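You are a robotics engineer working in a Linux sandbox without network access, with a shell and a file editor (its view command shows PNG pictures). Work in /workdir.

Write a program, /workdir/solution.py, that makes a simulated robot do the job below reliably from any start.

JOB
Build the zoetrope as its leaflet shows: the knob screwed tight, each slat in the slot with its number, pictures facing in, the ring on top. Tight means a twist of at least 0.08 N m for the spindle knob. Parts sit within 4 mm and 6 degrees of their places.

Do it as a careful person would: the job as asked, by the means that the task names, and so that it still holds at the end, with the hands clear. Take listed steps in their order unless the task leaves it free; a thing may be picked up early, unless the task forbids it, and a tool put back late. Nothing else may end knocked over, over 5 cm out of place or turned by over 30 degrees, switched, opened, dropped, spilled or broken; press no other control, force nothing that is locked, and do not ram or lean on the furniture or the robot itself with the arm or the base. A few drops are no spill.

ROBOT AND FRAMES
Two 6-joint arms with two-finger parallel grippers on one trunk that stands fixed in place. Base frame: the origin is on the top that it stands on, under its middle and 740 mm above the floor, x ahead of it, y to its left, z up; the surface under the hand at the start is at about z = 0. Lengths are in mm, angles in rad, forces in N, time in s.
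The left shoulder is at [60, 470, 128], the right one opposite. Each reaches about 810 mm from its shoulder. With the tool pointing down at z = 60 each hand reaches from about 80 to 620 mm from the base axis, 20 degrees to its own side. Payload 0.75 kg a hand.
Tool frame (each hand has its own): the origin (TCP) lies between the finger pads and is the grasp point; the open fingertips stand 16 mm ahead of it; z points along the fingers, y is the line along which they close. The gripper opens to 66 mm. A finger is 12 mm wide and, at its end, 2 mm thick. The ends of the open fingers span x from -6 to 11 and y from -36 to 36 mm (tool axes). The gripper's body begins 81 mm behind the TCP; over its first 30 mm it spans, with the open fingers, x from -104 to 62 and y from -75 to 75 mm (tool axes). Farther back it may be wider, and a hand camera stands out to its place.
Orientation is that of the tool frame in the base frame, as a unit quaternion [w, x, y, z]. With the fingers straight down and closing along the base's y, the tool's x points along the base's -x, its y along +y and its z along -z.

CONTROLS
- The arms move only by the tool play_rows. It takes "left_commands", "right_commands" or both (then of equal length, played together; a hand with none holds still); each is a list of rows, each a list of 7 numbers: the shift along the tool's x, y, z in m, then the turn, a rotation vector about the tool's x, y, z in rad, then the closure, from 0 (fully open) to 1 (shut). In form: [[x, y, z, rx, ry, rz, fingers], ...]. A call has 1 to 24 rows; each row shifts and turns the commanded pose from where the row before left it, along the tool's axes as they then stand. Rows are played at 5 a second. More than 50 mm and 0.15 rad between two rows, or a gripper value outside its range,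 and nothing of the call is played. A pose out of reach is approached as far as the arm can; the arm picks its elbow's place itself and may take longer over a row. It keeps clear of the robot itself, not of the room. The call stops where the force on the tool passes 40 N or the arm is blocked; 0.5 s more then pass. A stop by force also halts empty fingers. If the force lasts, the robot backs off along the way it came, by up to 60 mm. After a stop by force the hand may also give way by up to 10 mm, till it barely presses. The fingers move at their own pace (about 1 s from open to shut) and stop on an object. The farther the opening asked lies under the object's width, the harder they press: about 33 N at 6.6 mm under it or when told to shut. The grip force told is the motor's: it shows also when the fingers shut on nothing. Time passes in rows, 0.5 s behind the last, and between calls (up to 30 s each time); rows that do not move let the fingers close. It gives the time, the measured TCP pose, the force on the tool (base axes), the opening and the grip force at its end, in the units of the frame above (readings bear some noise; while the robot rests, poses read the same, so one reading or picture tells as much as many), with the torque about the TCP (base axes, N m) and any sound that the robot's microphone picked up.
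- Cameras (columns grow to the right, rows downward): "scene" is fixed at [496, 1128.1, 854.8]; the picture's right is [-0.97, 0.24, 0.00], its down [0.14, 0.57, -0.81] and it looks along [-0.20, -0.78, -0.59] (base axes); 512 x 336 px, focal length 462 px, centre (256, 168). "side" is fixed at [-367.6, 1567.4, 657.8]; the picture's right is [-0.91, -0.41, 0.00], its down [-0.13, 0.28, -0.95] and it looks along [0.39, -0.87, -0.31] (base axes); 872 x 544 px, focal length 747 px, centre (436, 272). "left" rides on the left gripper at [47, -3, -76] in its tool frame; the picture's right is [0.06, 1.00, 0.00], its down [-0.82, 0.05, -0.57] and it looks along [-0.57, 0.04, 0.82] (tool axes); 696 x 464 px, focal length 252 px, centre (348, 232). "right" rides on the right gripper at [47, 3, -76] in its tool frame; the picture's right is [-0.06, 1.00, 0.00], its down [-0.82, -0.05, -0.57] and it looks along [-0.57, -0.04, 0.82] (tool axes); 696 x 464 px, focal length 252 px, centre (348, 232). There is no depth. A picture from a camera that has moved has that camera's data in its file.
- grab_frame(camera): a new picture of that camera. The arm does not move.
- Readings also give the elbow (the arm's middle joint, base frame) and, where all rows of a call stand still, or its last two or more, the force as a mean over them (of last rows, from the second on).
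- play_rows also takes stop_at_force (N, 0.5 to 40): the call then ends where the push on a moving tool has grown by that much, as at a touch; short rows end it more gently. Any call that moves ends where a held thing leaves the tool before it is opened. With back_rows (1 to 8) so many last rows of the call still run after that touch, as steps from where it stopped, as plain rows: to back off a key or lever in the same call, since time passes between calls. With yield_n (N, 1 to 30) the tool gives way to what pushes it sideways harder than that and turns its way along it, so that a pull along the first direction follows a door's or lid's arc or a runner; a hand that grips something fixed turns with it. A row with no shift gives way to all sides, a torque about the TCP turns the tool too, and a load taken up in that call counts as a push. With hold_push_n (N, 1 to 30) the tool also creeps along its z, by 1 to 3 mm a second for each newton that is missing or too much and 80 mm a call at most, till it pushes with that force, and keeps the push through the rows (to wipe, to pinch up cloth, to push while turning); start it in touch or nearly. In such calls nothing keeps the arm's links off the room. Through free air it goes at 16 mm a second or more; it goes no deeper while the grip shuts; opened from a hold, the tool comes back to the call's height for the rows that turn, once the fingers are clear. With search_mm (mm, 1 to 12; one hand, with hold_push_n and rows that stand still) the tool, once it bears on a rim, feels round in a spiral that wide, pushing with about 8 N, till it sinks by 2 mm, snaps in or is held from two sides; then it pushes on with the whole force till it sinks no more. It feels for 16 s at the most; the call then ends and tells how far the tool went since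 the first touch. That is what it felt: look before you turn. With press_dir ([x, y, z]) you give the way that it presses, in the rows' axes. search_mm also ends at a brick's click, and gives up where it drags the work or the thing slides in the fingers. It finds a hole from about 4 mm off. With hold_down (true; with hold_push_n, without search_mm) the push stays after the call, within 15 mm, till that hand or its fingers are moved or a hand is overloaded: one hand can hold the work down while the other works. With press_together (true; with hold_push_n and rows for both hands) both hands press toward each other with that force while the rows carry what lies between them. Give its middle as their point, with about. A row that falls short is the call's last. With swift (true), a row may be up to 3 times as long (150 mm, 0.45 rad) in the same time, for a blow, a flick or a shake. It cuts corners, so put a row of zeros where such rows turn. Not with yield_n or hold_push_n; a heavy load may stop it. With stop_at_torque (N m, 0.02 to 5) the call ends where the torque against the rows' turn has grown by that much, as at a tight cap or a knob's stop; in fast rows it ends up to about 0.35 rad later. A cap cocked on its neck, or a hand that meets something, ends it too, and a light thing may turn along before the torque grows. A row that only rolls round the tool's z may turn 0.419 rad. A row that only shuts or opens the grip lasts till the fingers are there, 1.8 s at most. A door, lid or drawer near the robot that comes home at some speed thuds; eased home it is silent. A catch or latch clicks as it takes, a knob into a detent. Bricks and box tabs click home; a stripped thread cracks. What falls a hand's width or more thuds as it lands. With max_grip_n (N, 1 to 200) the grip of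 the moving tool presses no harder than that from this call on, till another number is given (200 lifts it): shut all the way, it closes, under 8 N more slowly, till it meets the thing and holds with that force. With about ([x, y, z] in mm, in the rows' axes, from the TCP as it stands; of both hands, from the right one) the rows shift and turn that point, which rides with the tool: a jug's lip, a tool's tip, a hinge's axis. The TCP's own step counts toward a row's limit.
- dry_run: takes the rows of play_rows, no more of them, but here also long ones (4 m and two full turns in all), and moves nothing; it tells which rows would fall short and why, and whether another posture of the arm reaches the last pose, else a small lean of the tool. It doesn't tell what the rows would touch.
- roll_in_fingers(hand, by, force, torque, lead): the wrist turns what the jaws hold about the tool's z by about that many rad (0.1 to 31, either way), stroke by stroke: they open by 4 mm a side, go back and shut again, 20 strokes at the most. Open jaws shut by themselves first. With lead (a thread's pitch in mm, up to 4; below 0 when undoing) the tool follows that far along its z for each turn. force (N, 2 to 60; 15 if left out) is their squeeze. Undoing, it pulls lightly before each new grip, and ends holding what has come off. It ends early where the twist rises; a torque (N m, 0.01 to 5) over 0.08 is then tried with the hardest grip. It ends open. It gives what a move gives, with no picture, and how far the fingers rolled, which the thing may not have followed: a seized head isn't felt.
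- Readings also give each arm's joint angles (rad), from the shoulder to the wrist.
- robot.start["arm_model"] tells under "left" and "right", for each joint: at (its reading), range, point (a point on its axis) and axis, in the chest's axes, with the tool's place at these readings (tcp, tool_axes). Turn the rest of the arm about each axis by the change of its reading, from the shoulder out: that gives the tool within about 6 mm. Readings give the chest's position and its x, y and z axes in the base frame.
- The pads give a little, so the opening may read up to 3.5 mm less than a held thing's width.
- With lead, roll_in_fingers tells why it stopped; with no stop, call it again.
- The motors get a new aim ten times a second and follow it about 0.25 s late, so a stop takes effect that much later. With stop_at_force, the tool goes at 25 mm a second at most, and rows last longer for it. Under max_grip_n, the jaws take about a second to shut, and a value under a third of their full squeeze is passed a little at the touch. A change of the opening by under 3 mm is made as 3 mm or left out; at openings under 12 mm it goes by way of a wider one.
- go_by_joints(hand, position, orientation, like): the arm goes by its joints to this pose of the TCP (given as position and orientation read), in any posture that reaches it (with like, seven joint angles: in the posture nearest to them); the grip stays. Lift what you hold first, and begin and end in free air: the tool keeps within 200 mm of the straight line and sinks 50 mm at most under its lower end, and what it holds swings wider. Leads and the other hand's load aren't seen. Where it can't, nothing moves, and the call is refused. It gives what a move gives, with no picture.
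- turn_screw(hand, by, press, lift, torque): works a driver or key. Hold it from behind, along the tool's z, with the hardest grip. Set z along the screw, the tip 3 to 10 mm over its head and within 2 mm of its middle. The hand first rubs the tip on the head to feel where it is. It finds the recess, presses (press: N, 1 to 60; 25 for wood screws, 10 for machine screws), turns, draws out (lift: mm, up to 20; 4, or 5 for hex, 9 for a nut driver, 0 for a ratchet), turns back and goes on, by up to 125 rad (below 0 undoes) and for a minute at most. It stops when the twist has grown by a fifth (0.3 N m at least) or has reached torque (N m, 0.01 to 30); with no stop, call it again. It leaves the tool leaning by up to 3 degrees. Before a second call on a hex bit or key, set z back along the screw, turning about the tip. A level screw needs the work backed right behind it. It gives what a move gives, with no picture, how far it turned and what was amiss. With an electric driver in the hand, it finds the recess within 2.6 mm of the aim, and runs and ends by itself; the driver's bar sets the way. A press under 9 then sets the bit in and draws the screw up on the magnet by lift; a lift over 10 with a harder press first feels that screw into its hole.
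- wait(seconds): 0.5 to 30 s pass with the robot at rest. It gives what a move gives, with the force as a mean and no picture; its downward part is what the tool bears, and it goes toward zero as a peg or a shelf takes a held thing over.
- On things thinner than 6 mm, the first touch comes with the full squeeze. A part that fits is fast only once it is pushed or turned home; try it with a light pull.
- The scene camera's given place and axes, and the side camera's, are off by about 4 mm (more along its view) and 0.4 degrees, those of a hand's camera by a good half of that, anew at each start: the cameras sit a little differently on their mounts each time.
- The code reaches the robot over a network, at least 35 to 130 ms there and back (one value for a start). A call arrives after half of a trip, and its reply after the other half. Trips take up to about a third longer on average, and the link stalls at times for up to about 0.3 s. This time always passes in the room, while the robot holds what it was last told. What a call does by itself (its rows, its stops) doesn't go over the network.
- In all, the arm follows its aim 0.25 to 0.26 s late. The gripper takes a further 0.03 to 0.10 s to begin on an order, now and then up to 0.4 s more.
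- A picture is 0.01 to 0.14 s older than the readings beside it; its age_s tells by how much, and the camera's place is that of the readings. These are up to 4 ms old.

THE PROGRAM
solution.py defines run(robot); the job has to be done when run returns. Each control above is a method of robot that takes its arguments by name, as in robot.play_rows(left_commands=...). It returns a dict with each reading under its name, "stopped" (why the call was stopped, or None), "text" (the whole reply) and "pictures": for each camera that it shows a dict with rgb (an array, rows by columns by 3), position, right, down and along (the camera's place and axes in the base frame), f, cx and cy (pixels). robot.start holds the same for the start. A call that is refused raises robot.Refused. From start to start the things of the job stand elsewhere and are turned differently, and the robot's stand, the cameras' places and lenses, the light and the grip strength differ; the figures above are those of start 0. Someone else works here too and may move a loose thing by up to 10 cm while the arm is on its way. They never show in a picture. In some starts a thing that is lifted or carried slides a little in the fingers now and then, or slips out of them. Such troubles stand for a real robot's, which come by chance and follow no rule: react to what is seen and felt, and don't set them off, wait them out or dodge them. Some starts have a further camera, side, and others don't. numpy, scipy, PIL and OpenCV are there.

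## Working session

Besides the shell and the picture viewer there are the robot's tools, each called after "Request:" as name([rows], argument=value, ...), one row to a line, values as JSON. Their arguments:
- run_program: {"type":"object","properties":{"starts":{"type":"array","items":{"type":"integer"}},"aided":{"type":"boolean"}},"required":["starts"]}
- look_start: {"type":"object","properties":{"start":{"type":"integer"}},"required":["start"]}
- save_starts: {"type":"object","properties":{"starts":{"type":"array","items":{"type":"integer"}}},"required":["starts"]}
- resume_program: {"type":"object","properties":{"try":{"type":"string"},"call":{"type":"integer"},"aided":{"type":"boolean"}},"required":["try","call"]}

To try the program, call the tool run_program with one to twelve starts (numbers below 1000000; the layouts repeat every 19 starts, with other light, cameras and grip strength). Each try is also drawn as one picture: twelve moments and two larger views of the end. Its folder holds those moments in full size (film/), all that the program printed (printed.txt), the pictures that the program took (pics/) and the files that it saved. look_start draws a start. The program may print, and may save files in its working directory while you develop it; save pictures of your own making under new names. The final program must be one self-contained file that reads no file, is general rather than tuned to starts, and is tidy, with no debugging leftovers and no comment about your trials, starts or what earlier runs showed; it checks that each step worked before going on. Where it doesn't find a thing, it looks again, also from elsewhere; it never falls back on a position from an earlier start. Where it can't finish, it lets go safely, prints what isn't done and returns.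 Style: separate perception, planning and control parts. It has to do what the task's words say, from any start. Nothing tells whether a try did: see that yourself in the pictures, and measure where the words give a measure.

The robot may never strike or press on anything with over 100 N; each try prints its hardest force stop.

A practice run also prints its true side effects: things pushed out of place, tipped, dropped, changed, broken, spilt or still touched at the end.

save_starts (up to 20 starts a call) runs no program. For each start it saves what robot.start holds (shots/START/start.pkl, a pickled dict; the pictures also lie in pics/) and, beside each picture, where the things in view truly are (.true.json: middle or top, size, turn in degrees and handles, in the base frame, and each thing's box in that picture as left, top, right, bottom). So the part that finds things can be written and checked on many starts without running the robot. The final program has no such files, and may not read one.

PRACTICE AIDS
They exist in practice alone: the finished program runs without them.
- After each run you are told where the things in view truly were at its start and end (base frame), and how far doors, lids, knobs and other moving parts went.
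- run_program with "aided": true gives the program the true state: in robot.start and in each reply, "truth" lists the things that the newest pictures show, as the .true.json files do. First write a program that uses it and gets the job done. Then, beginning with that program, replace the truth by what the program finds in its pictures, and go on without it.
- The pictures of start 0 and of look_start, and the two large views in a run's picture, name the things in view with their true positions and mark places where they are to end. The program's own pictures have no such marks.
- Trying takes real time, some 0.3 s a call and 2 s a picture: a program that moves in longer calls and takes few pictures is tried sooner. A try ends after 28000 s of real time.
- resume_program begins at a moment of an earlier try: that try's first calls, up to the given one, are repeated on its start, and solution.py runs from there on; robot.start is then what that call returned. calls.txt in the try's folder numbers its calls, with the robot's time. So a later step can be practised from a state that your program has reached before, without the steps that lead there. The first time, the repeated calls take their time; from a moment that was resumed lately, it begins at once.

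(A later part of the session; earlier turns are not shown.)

```bash
cd /workdir && sed -n '/KEPT 9/,/TROUBLE/p' runs/022_start16/out.txt | cut -c1-185 | head -64; grep -B6 -m1 STOPPED runs/022_start5/out.txt | cut -c1-200; grep -E "^5[2-5] " runs/022_start5/moves.txt | cut -c1-220
```

```text
 463   710  KEPT 9
 463   710  insert_slat 9
 463   710   bring_slot_round 9
 463   710   pick 9
 463   710    choose_grip 9 -> (L,[-0.   3.5 84. ]^180.0>-90,25.00) tool [483.8 425.9  94.5]^0.2>91
 467   720    refit v81 9 -> True fit(0.83,52) d[ 0.1  0.2 -0.5  0.6 -3.   0. ] est [484.6 419.4  53. ] ^0.4>1 true [486.0, 426.0, 52.0] ^0>-89.0
 472   726    close_on L -> True gap 2.0 off [ 0.2  0.2  0.2 -0.2 -0.7 -1.7]
 477   738   check_load L -> v82 fit(1.00,41) d[-0.5 -0.1  0.   0.  -3.4 -0.1] est [208.6   0.  116.6] ^0.5>-180 true [214.0, 2.0, 115.0] ^0>91.0
 477   738   confirm_base L v82
 477   738    sight v82 disc -> True fit(1.00,85) d[-0.  -0.   0.1 -0.2 -0.  -0.1] m1 est [288.5   3.2  61.4] ^0.3>90 true [294.0, 7.0, 61.0] ^0>0.0
 480   741   lower 14.3 went 12.0 [-68.9  -0.1  57.5] gap 2.0
 481   742   lower 10.8 went 5.7 [-68.7   0.4  51.8] gap 2.0
 483   745   swing_round L 0.52 -> None
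 484   746   lower 4.0 went 0.9 [-60.2 -33.9  51.7] gap 2.0
 487   750   check_seat L 9
 488   750    sight v83 disc -> True fit(0.97,103) d[-0.2 -0.1  0.8 -0.1  0.  -0. ] m0 est [288.5   3.3  61.4] ^0.2>119 true [294.0, 7.0, 61.0] ^0>30.0
 488   750    offset_from_seat v83 9 -> [ 0.   0.   0.  -0.4  0.4  0.4] fit(0.97,61) d[ 0.2  0.3  0.2 -0.4  0.4  0.4] est [228.8 -30.1  95.6] ^0.4>-150 true [235.0, -28.0, 95.0] ^0>120.
 488   750  KEPT 10
 488   750  insert_slat 10
 488   750   bring_slot_round 10
 488   750   pick 10
 488   750    choose_grip 10 -> (R,[ 0.  -3.5 84. ]^180.0>90,25.00) tool [ 490.6 -145.1   93.5]^0.3>-92
 492   760    refit v84 10 -> True fit(0.92,49) d[-0.1  0.3  0.5  1.5  1.1 -0.1] est [ 492.7 -140.6   51.9] ^0.3>-2 true [498.0, -135.0, 52.0] ^0>-91.0
 500   768    close_on R -> True gap 2.0 off [ 0.4 -0.   0.1 -0.9  1.5  1.5]
 505   779   check_load R -> v85 fit(1.00,35) d[-0.1 -0.1 -0.5 -0.   0.2 -0.1] est [207.1   4.9 117.1] ^0.0>179 true [212.0, 8.0, 116.0] ^0>90.0
 505   779   confirm_base R v85
 505   779    sight v85 disc -> True fit(0.91,50) d[-0.   0.1 -0.  -0.1 -0.1  0. ] m1 est [288.4   3.2  61.4] ^0.1>119 true [294.0, 7.0, 61.0] ^0>30.0
 510   784   lower 13.4 went 11.6 [-68.7  -0.1  57.2] gap 2.0
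 511   785   lower 10.4 went 6.6 [-68.6  -0.7  50.7] gap 2.0
 513   789   swing_round R 0.53 -> None
 514   789   lower 4.0 went 0.5 [-59.5 -33.8  50.6] gap 2.0
 517   793   check_seat R 10
 518   793    sight v86 disc -> True fit(0.95,56) d[ 0.  -0.1 -0.2  0.1 -0.1  0. ] m0 est [288.5   3.2  61.4] ^0.2>149 true [294.0, 7.0, 61.0] ^0>60.0
 518   793    offset_from_seat v86 10 -> [ 0.   0.   0.   0.2 -0.1 -0.8] fit(0.98,52) d[ 0.3  0.2  0.4  0.2 -0.1 -0.8] est [229.1 -30.1  94.4] ^0.5>-151 true [235.0, -28.0, 95.0] ^0>120
 518   793  KEPT 11
 518   793  insert_slat 11
 518   793   bring_slot_round 11
 518   793   pick 11
 518   793    choose_grip 11 -> (R,[ 0.  -3.5 84. ]^180.0>90,25.00) tool [ 485.4 -307.2   93.4]^0.3>-91
 522   804    refit v87 11 -> True fit(0.98,52) d[-0.  -0.1 -0.1  2.7  0.7 -0.2] est [ 488.4 -303.1   51.7] ^0.4>-1 true [496.0, -297.0, 52.0] ^0>-91.0
 529   811    close_on R -> True gap 2.0 off [-0.  -0.3  0.2 -0.5  1.1 -0. ]
 534   823   check_load R -> v88 fit(0.97,34) d[-0.2 -0.  -0.5 -0.  -0.2 -0.1] est [208.3   3.  117. ] ^0.6>178 true [214.0, 5.0, 116.0] ^0>89.0
 534   823   confirm_base R v88
 534   823    sight v88 disc -> True fit(0.96,48) d[ 0.1  0.   0.6 -0.1  0.2 -0. ] m0 est [288.4   3.3  61.4] ^0.3>149 true [294.0, 7.0, 61.0] ^0>60.0
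 542   830   lower 15.0 went 11.2 [-68.5  -1.8  59.2] gap 2.0
 543   831   lower 12.4 went 7.4 [-68.8  -2.6  51.9] gap 2.0
 545   834   swing_round R 0.53 -> None
 546   835   lower 4.0 went 0.5 [-58.3 -36.2  51.7] gap 2.0
 549   839   check_seat R 11
 550   839    sight v89 disc -> True fit(0.99,66) d[-0.  -0.1  2.4  0.  -0.2 -0. ] m0 est [288.4   3.   61.4] ^0.2>-179 true [294.0, 7.0, 61.0] ^0>92.0
 550   839    offset_from_seat v89 11 -> [ 0.   0.  -0.   0.1 -0.6  2.6] fit(0.89,56) d[ 0.3  0.3 -0.2  0.1 -0.6  2.6] est [230.5 -33.2  97.8] ^0.6>-149 true [236.0, -29.0, 95.0] ^0>122
 550   839  KEPT 12
 550   839  insert_slat 12
 550   839   bring_slot_round 12
 550   839   pick 12
 550   839    choose_grip 12 -> (L,[ 0.   3.5 84. ]^180.0>-90,25.00) tool [486.6 263.3  93.9]^0.2>91
 554   850    refit v90 12 -> True fit(0.91,48) d[ 0.   0.1 -0.   0.  -0.2 -0.1] est [486.6 259.6  52.2] ^0.3>1 true [489.0, 264.0, 52.0] ^0>-89.0
 561   856    close_on L -> True gap 2.2 off [-0.1 -0.8 -0.2  1.9 -1.9 -0.2]
 566   868   check_load L -> v91 fit(0.97,31) d[-0.3 -0.1  0.1  0.1 -0.9  0. ] est [208.1   1.1 117.5] ^0.6>-179 true [214.0, 4.0, 116.0] ^1>92.0
 566   868   confirm_base L v91
 566   868    sight v91 disc -> False fit(0.95,41) d[-0.   0.2  0.2  0.1 -0.1  0. ]
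 569   873    sight v92 disc -> False fit(1.00,18) d[-0.   0.1  0.1  0.1  0.1  0.1]
 571   874    sight v93 disc -> False fit(1.00,18) d[-0.1  0.1  0.1  0.1  0.1  0.1]
 571   874    find disc
  44    70   candidates  -> ([254. 452.   9.],[ 560. -440.    0.],[242. 430.   9.])
  44    70   candidates  -> ([112. 246.   0.],[564. 498.   0.],[564. 406.   0.],[654. 512.   0.],[634. 438.   0.])
  44    70   candidates  -> ([ 376. -344.    9.],[ 398. -356.    9.],[ 372. -318.    9.],[ 376. -370.    9.],[ 254. -276.    9.])
  44    70  read_racks 
  54    92  read_racks  -> None [(1, [438.0, -201.0]), (2, [461.0, 418.0]), (3, [438.0, -364.0]), (4, [463.0, 256.0]), (5, [460.0, 526.0]), (6, [438.0, -147.0]), (7, [462.0, 364.0]), (8, [438.0, -310.
  54    92  find ring
  55    96   STOPPED stopped in row 10 (right hand): the arm was blocked (upper arm on something outside); the commanded pose is now the measured one
53 r 6 [ 348.6 -210.7  166.3] F [-3.7 -5.9 -2.7] M [0.28, -0.02, 0.08] gap 66.1 sum [-29.4 109.   26.8] [ 1.9  0.7 -0.3] j [0.883, -0.175, 0.0, 2.091, -0.438, 0.756, 0.852] 
55 r 10 [ 199.1 -269.2  193.3] F [ 0.9 -1.   0.5] M [-0.11, 0.22, 0.01] gap 66.1 sum [146.6  29.1 -90.4] [-14.6  26.5 -36.1] j [0.934, -0.468, 0.0, 2.145, 0.038, 1.323, 0.038] 
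```

View /workdir/runs/022_start5/film.png

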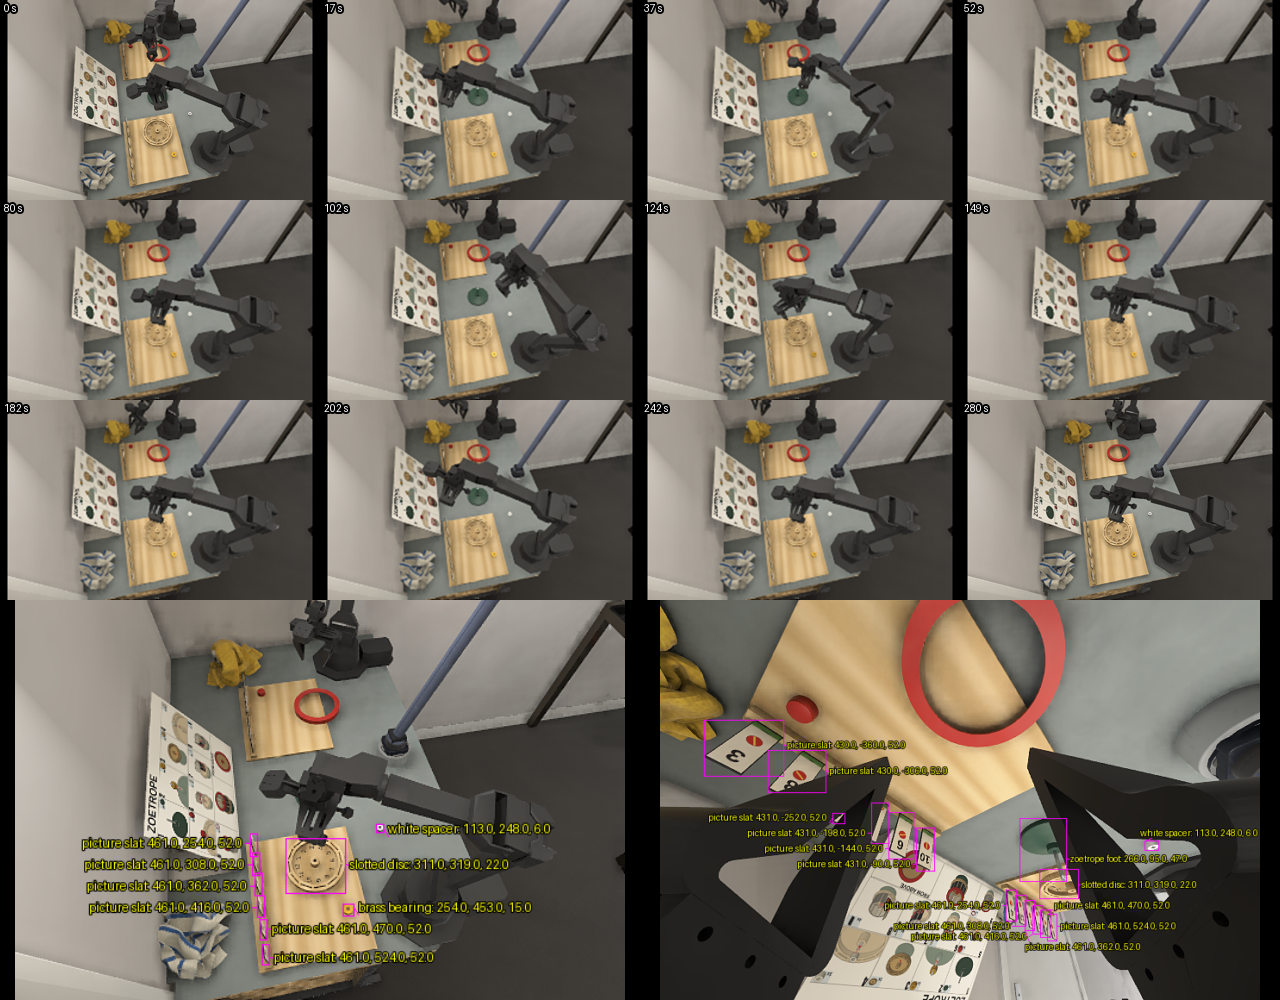

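```bash
cd /workdir && python dev/shot.py 022_start16 88 89 91 92
```

```text
(no output)
```

View /workdir/tmp/m.png

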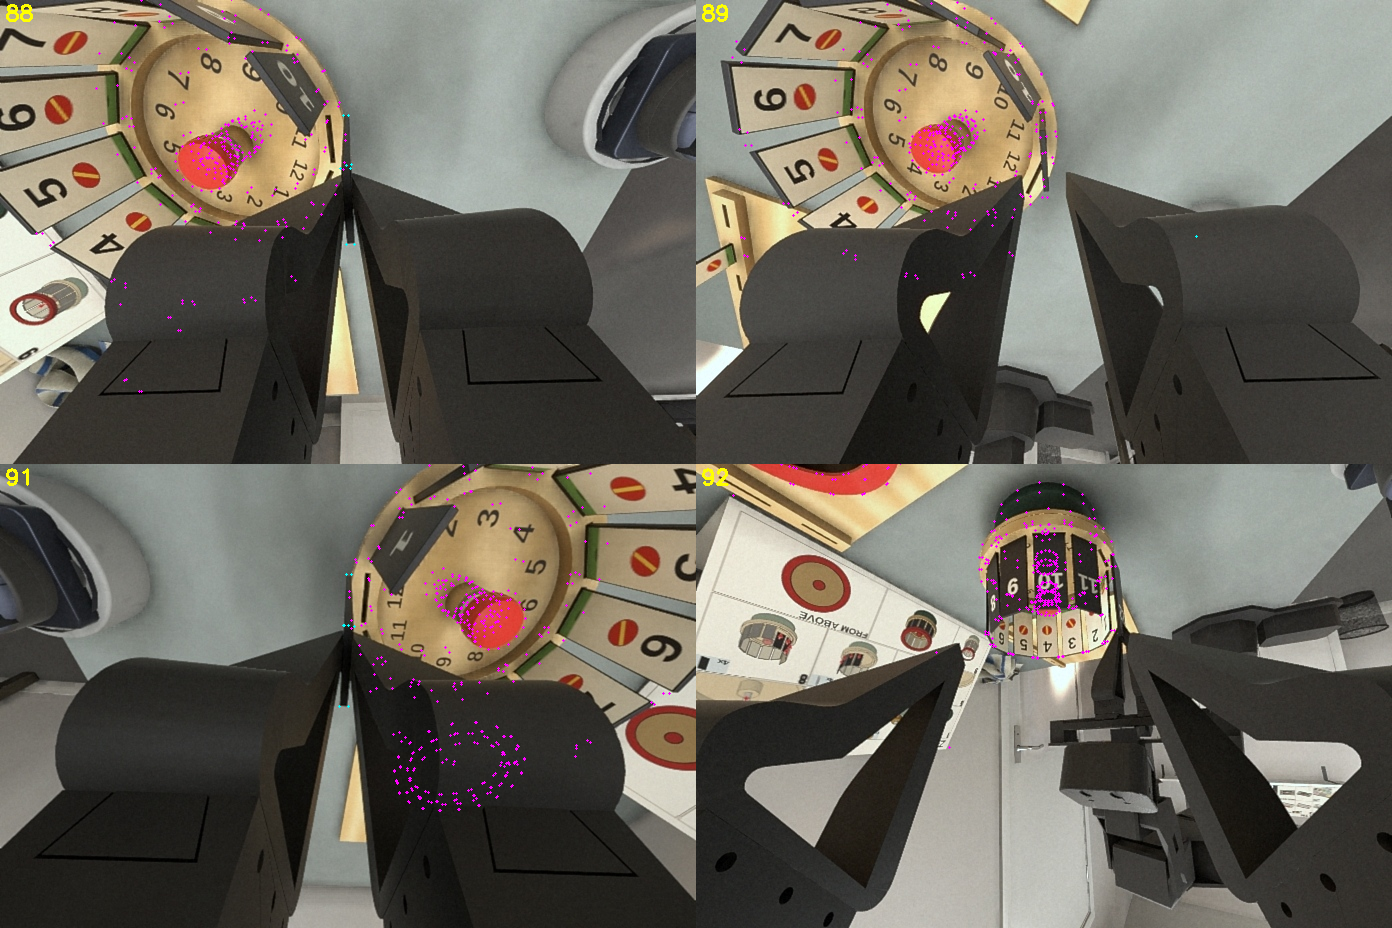

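```bash
cd /workdir && sed -n '/KEPT ring/,/find disc/p' runs/022_start4/out.txt | cut -c1-185 | head -14; python dev/shot.py 022_start4 $(sed -n '/KEPT ring/,/find disc/p' runs/022_start4/out.txt | head -14 | grep -oE ' v[0-9]+' | tr -d ' v' | uniq | head -4)
```

```text
 679  1058  KEPT ring
 679  1058  lay_ring 
 679  1058   pick ring
 679  1058    choose_grip ring -> (R,[ 62.2 -31.9  19. ]^180.0>-120,39.90) tool [ 317.1 -208.3   35.5]^3.8>60
 683  1066    refit v114 ring -> True fit(0.74,81) d[ 0.7 -0.4  0.1 -1.3  0.1 -2. ] est [ 254.1 -176.9   18. ] ^3.8>0 
 689  1072    close_on R -> True gap 15.7 off [-0.4  0.2 -0.2 -0.7 -0.2 -1.5]
 692  1078   check_load R -> v115 fit(0.72,28) d[ 0.2  0.2  0.1 -0.8 -0.2  0.5] est [225.1  -1.9 172. ] ^0.4>-30 
 692  1078   confirm_base R
 695  1082    sight v116 disc -> False fit(0.94,29) d[ 0.1  0.  -0.  -0.2 -0.3  0.1]
 697  1083    sight v117 disc -> False fit(0.94,30) d[ 0.  -0.   0.   0.1  0.  -0. ]
 697  1083    find disc
```

View /workdir/tmp/m.png

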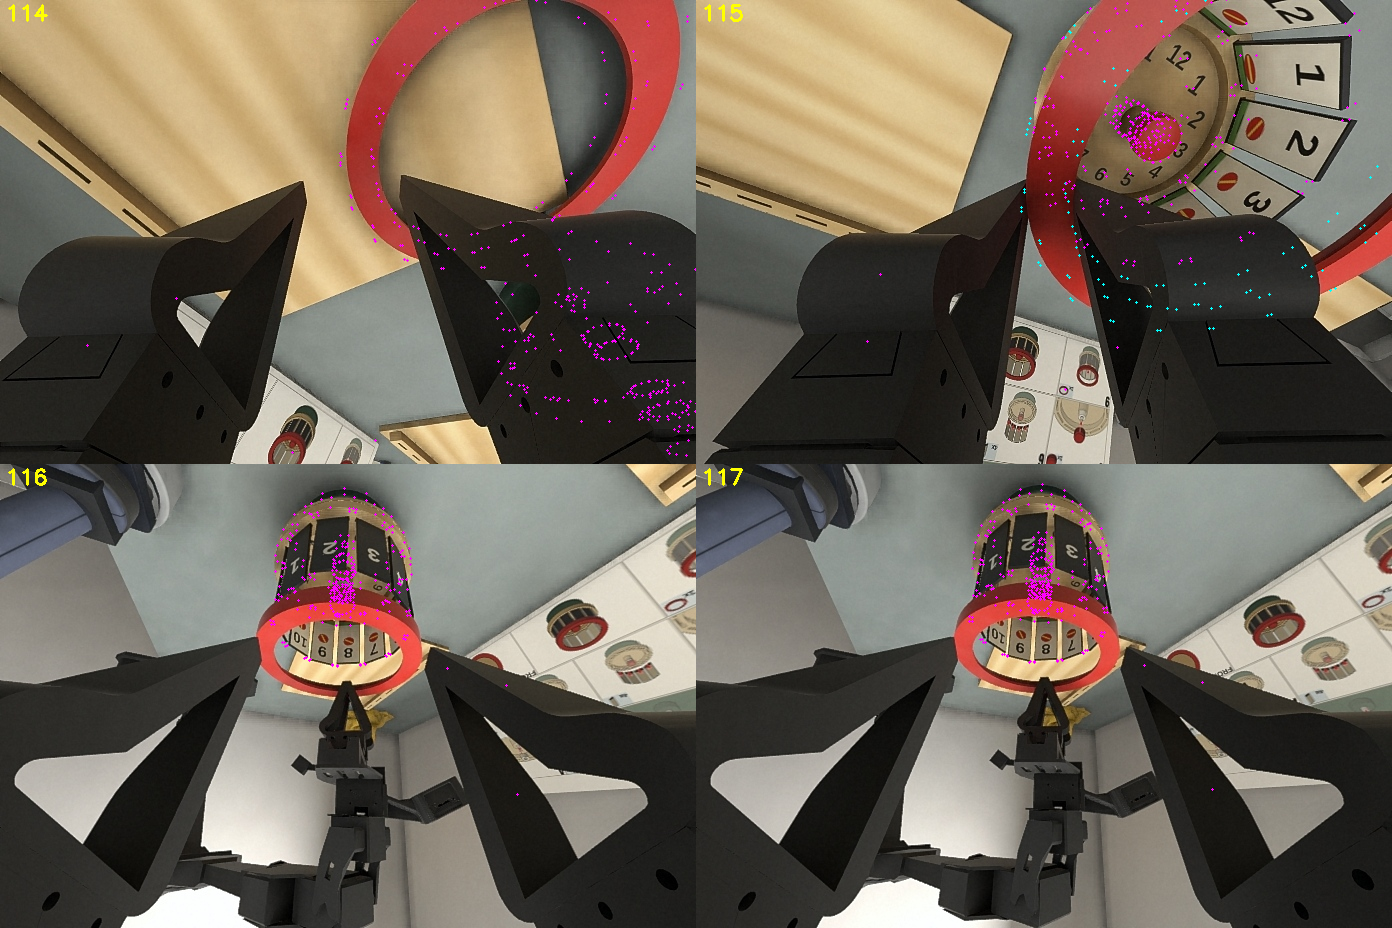

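```bash
cd /workdir && for s in 0 1 4 10 16; do echo "== $s"; sed '/KEPT 12/q' runs/022_start$s/out.txt | grep -E "settle failed|-> False|feel_round|read_racks $|put_aside|find |swing_round" | grep -vE "sight v([0-9]|1[0-9]|2[0-5]) |swing_round . 0\.[45]|find (ring|knob|spacer|bearing) *$" | sed 's/  */ /g' | cut -c1-130 | head -24; done; grep -h "close_on" runs/022_start*/out.txt | grep -oE "off \[.*" | tr -d 'of[]' | awk '{for(i=1;i<=6;i++){s[i]+=$i*$i; m[i]=($i*$i>m[i]*m[i])?$i:m[i]}; n++} END{for(i=1;i<=6;i++) printf "%.1f/%.1f ", sqrt(s[i]/n), m[i]; print n}'
```

```text
== 0
 44 66 read_racks 
 105 174 feel_round L 3 -> None [ 2.2 0.2 35.7]
 238 380 roll R 5.10 0.22 -> False j5 -0.24 z 103.5 mz -0.19
 276 431 swing_round R 0.76 -> None
 434 688 settle failed 8 [-0.1 0. -0. -0.1 -1.8 2. ]
== 1
 44 67 read_racks 
 261 391 roll R 5.11 0.22 -> False j5 -0.60 z 103.3 mz -0.13
 292 437 swing_round R 0.65 -> None
== 4
 44 68 read_racks 
 259 390 roll R 5.09 0.22 -> False j5 -0.16 z 104.0 mz -0.16
 291 436 settle failed 8 [ 0.1 -0. -0. -0.5 -1. -1.4]
== 10
 44 65 read_racks 
 103 173 feel_round L 3 -> None [ 0.2 1.5 34.9]
 231 380 roll R 5.09 0.22 -> False j5 -0.37 z 104.1 mz -0.24
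 259 424 swing_round R 0.67 -> None
 549 901 sight v89 disc -> False fit(0.73,35) d[ 0. -0.1 -0.1 -0.3 0.3 -0. ]
 557 910 sight v91 disc -> False fit(0.86,44) d[ 0.1 0.2 -5.2 0.5 0.3 0. ]
== 16
 44 65 read_racks 
 246 371 roll R 5.09 0.22 -> False j5 -0.19 z 102.9 mz -0.17
 275 414 swing_round R 0.69 -> None
0.3/0.8 0.3/-0.9 0.2/0.6 0.9/-3.9 1.1/-3.8 1.2/3.1 85
```

```bash
cd /workdir && wc -l src/* && ls dev
```

```text
   207 src/10_geometry.py
   216 src/20_edges.py
   159 src/25_shapes.py
   180 src/30_find.py
    53 src/35_read.py
   107 src/40_filter.py
    69 src/45_scene.py
   177 src/50_plan.py
   145 src/55_grips.py
   210 src/60_arm.py
   291 src/70_look.py
   393 src/80_handle.py
    65 src/90_job.py
  2272 total
base0.py
build.sh
cal1.py
cal2.py
cal3.py
cal4.py
e1.py
e10.py
e11.py
e12.py
e13.py
e14.py
e2.py
e3.py
e4.py
e5.py
e6.py
e7.py
e8.py
e9.py
ed.py
hooks.py
kin0.py
lay.py
load.py
log0.py
mont.py
off.py
shot.py
spy.py
srv.py
sum.sh
t1.py
t2.py
vis0.py
x0.py
```

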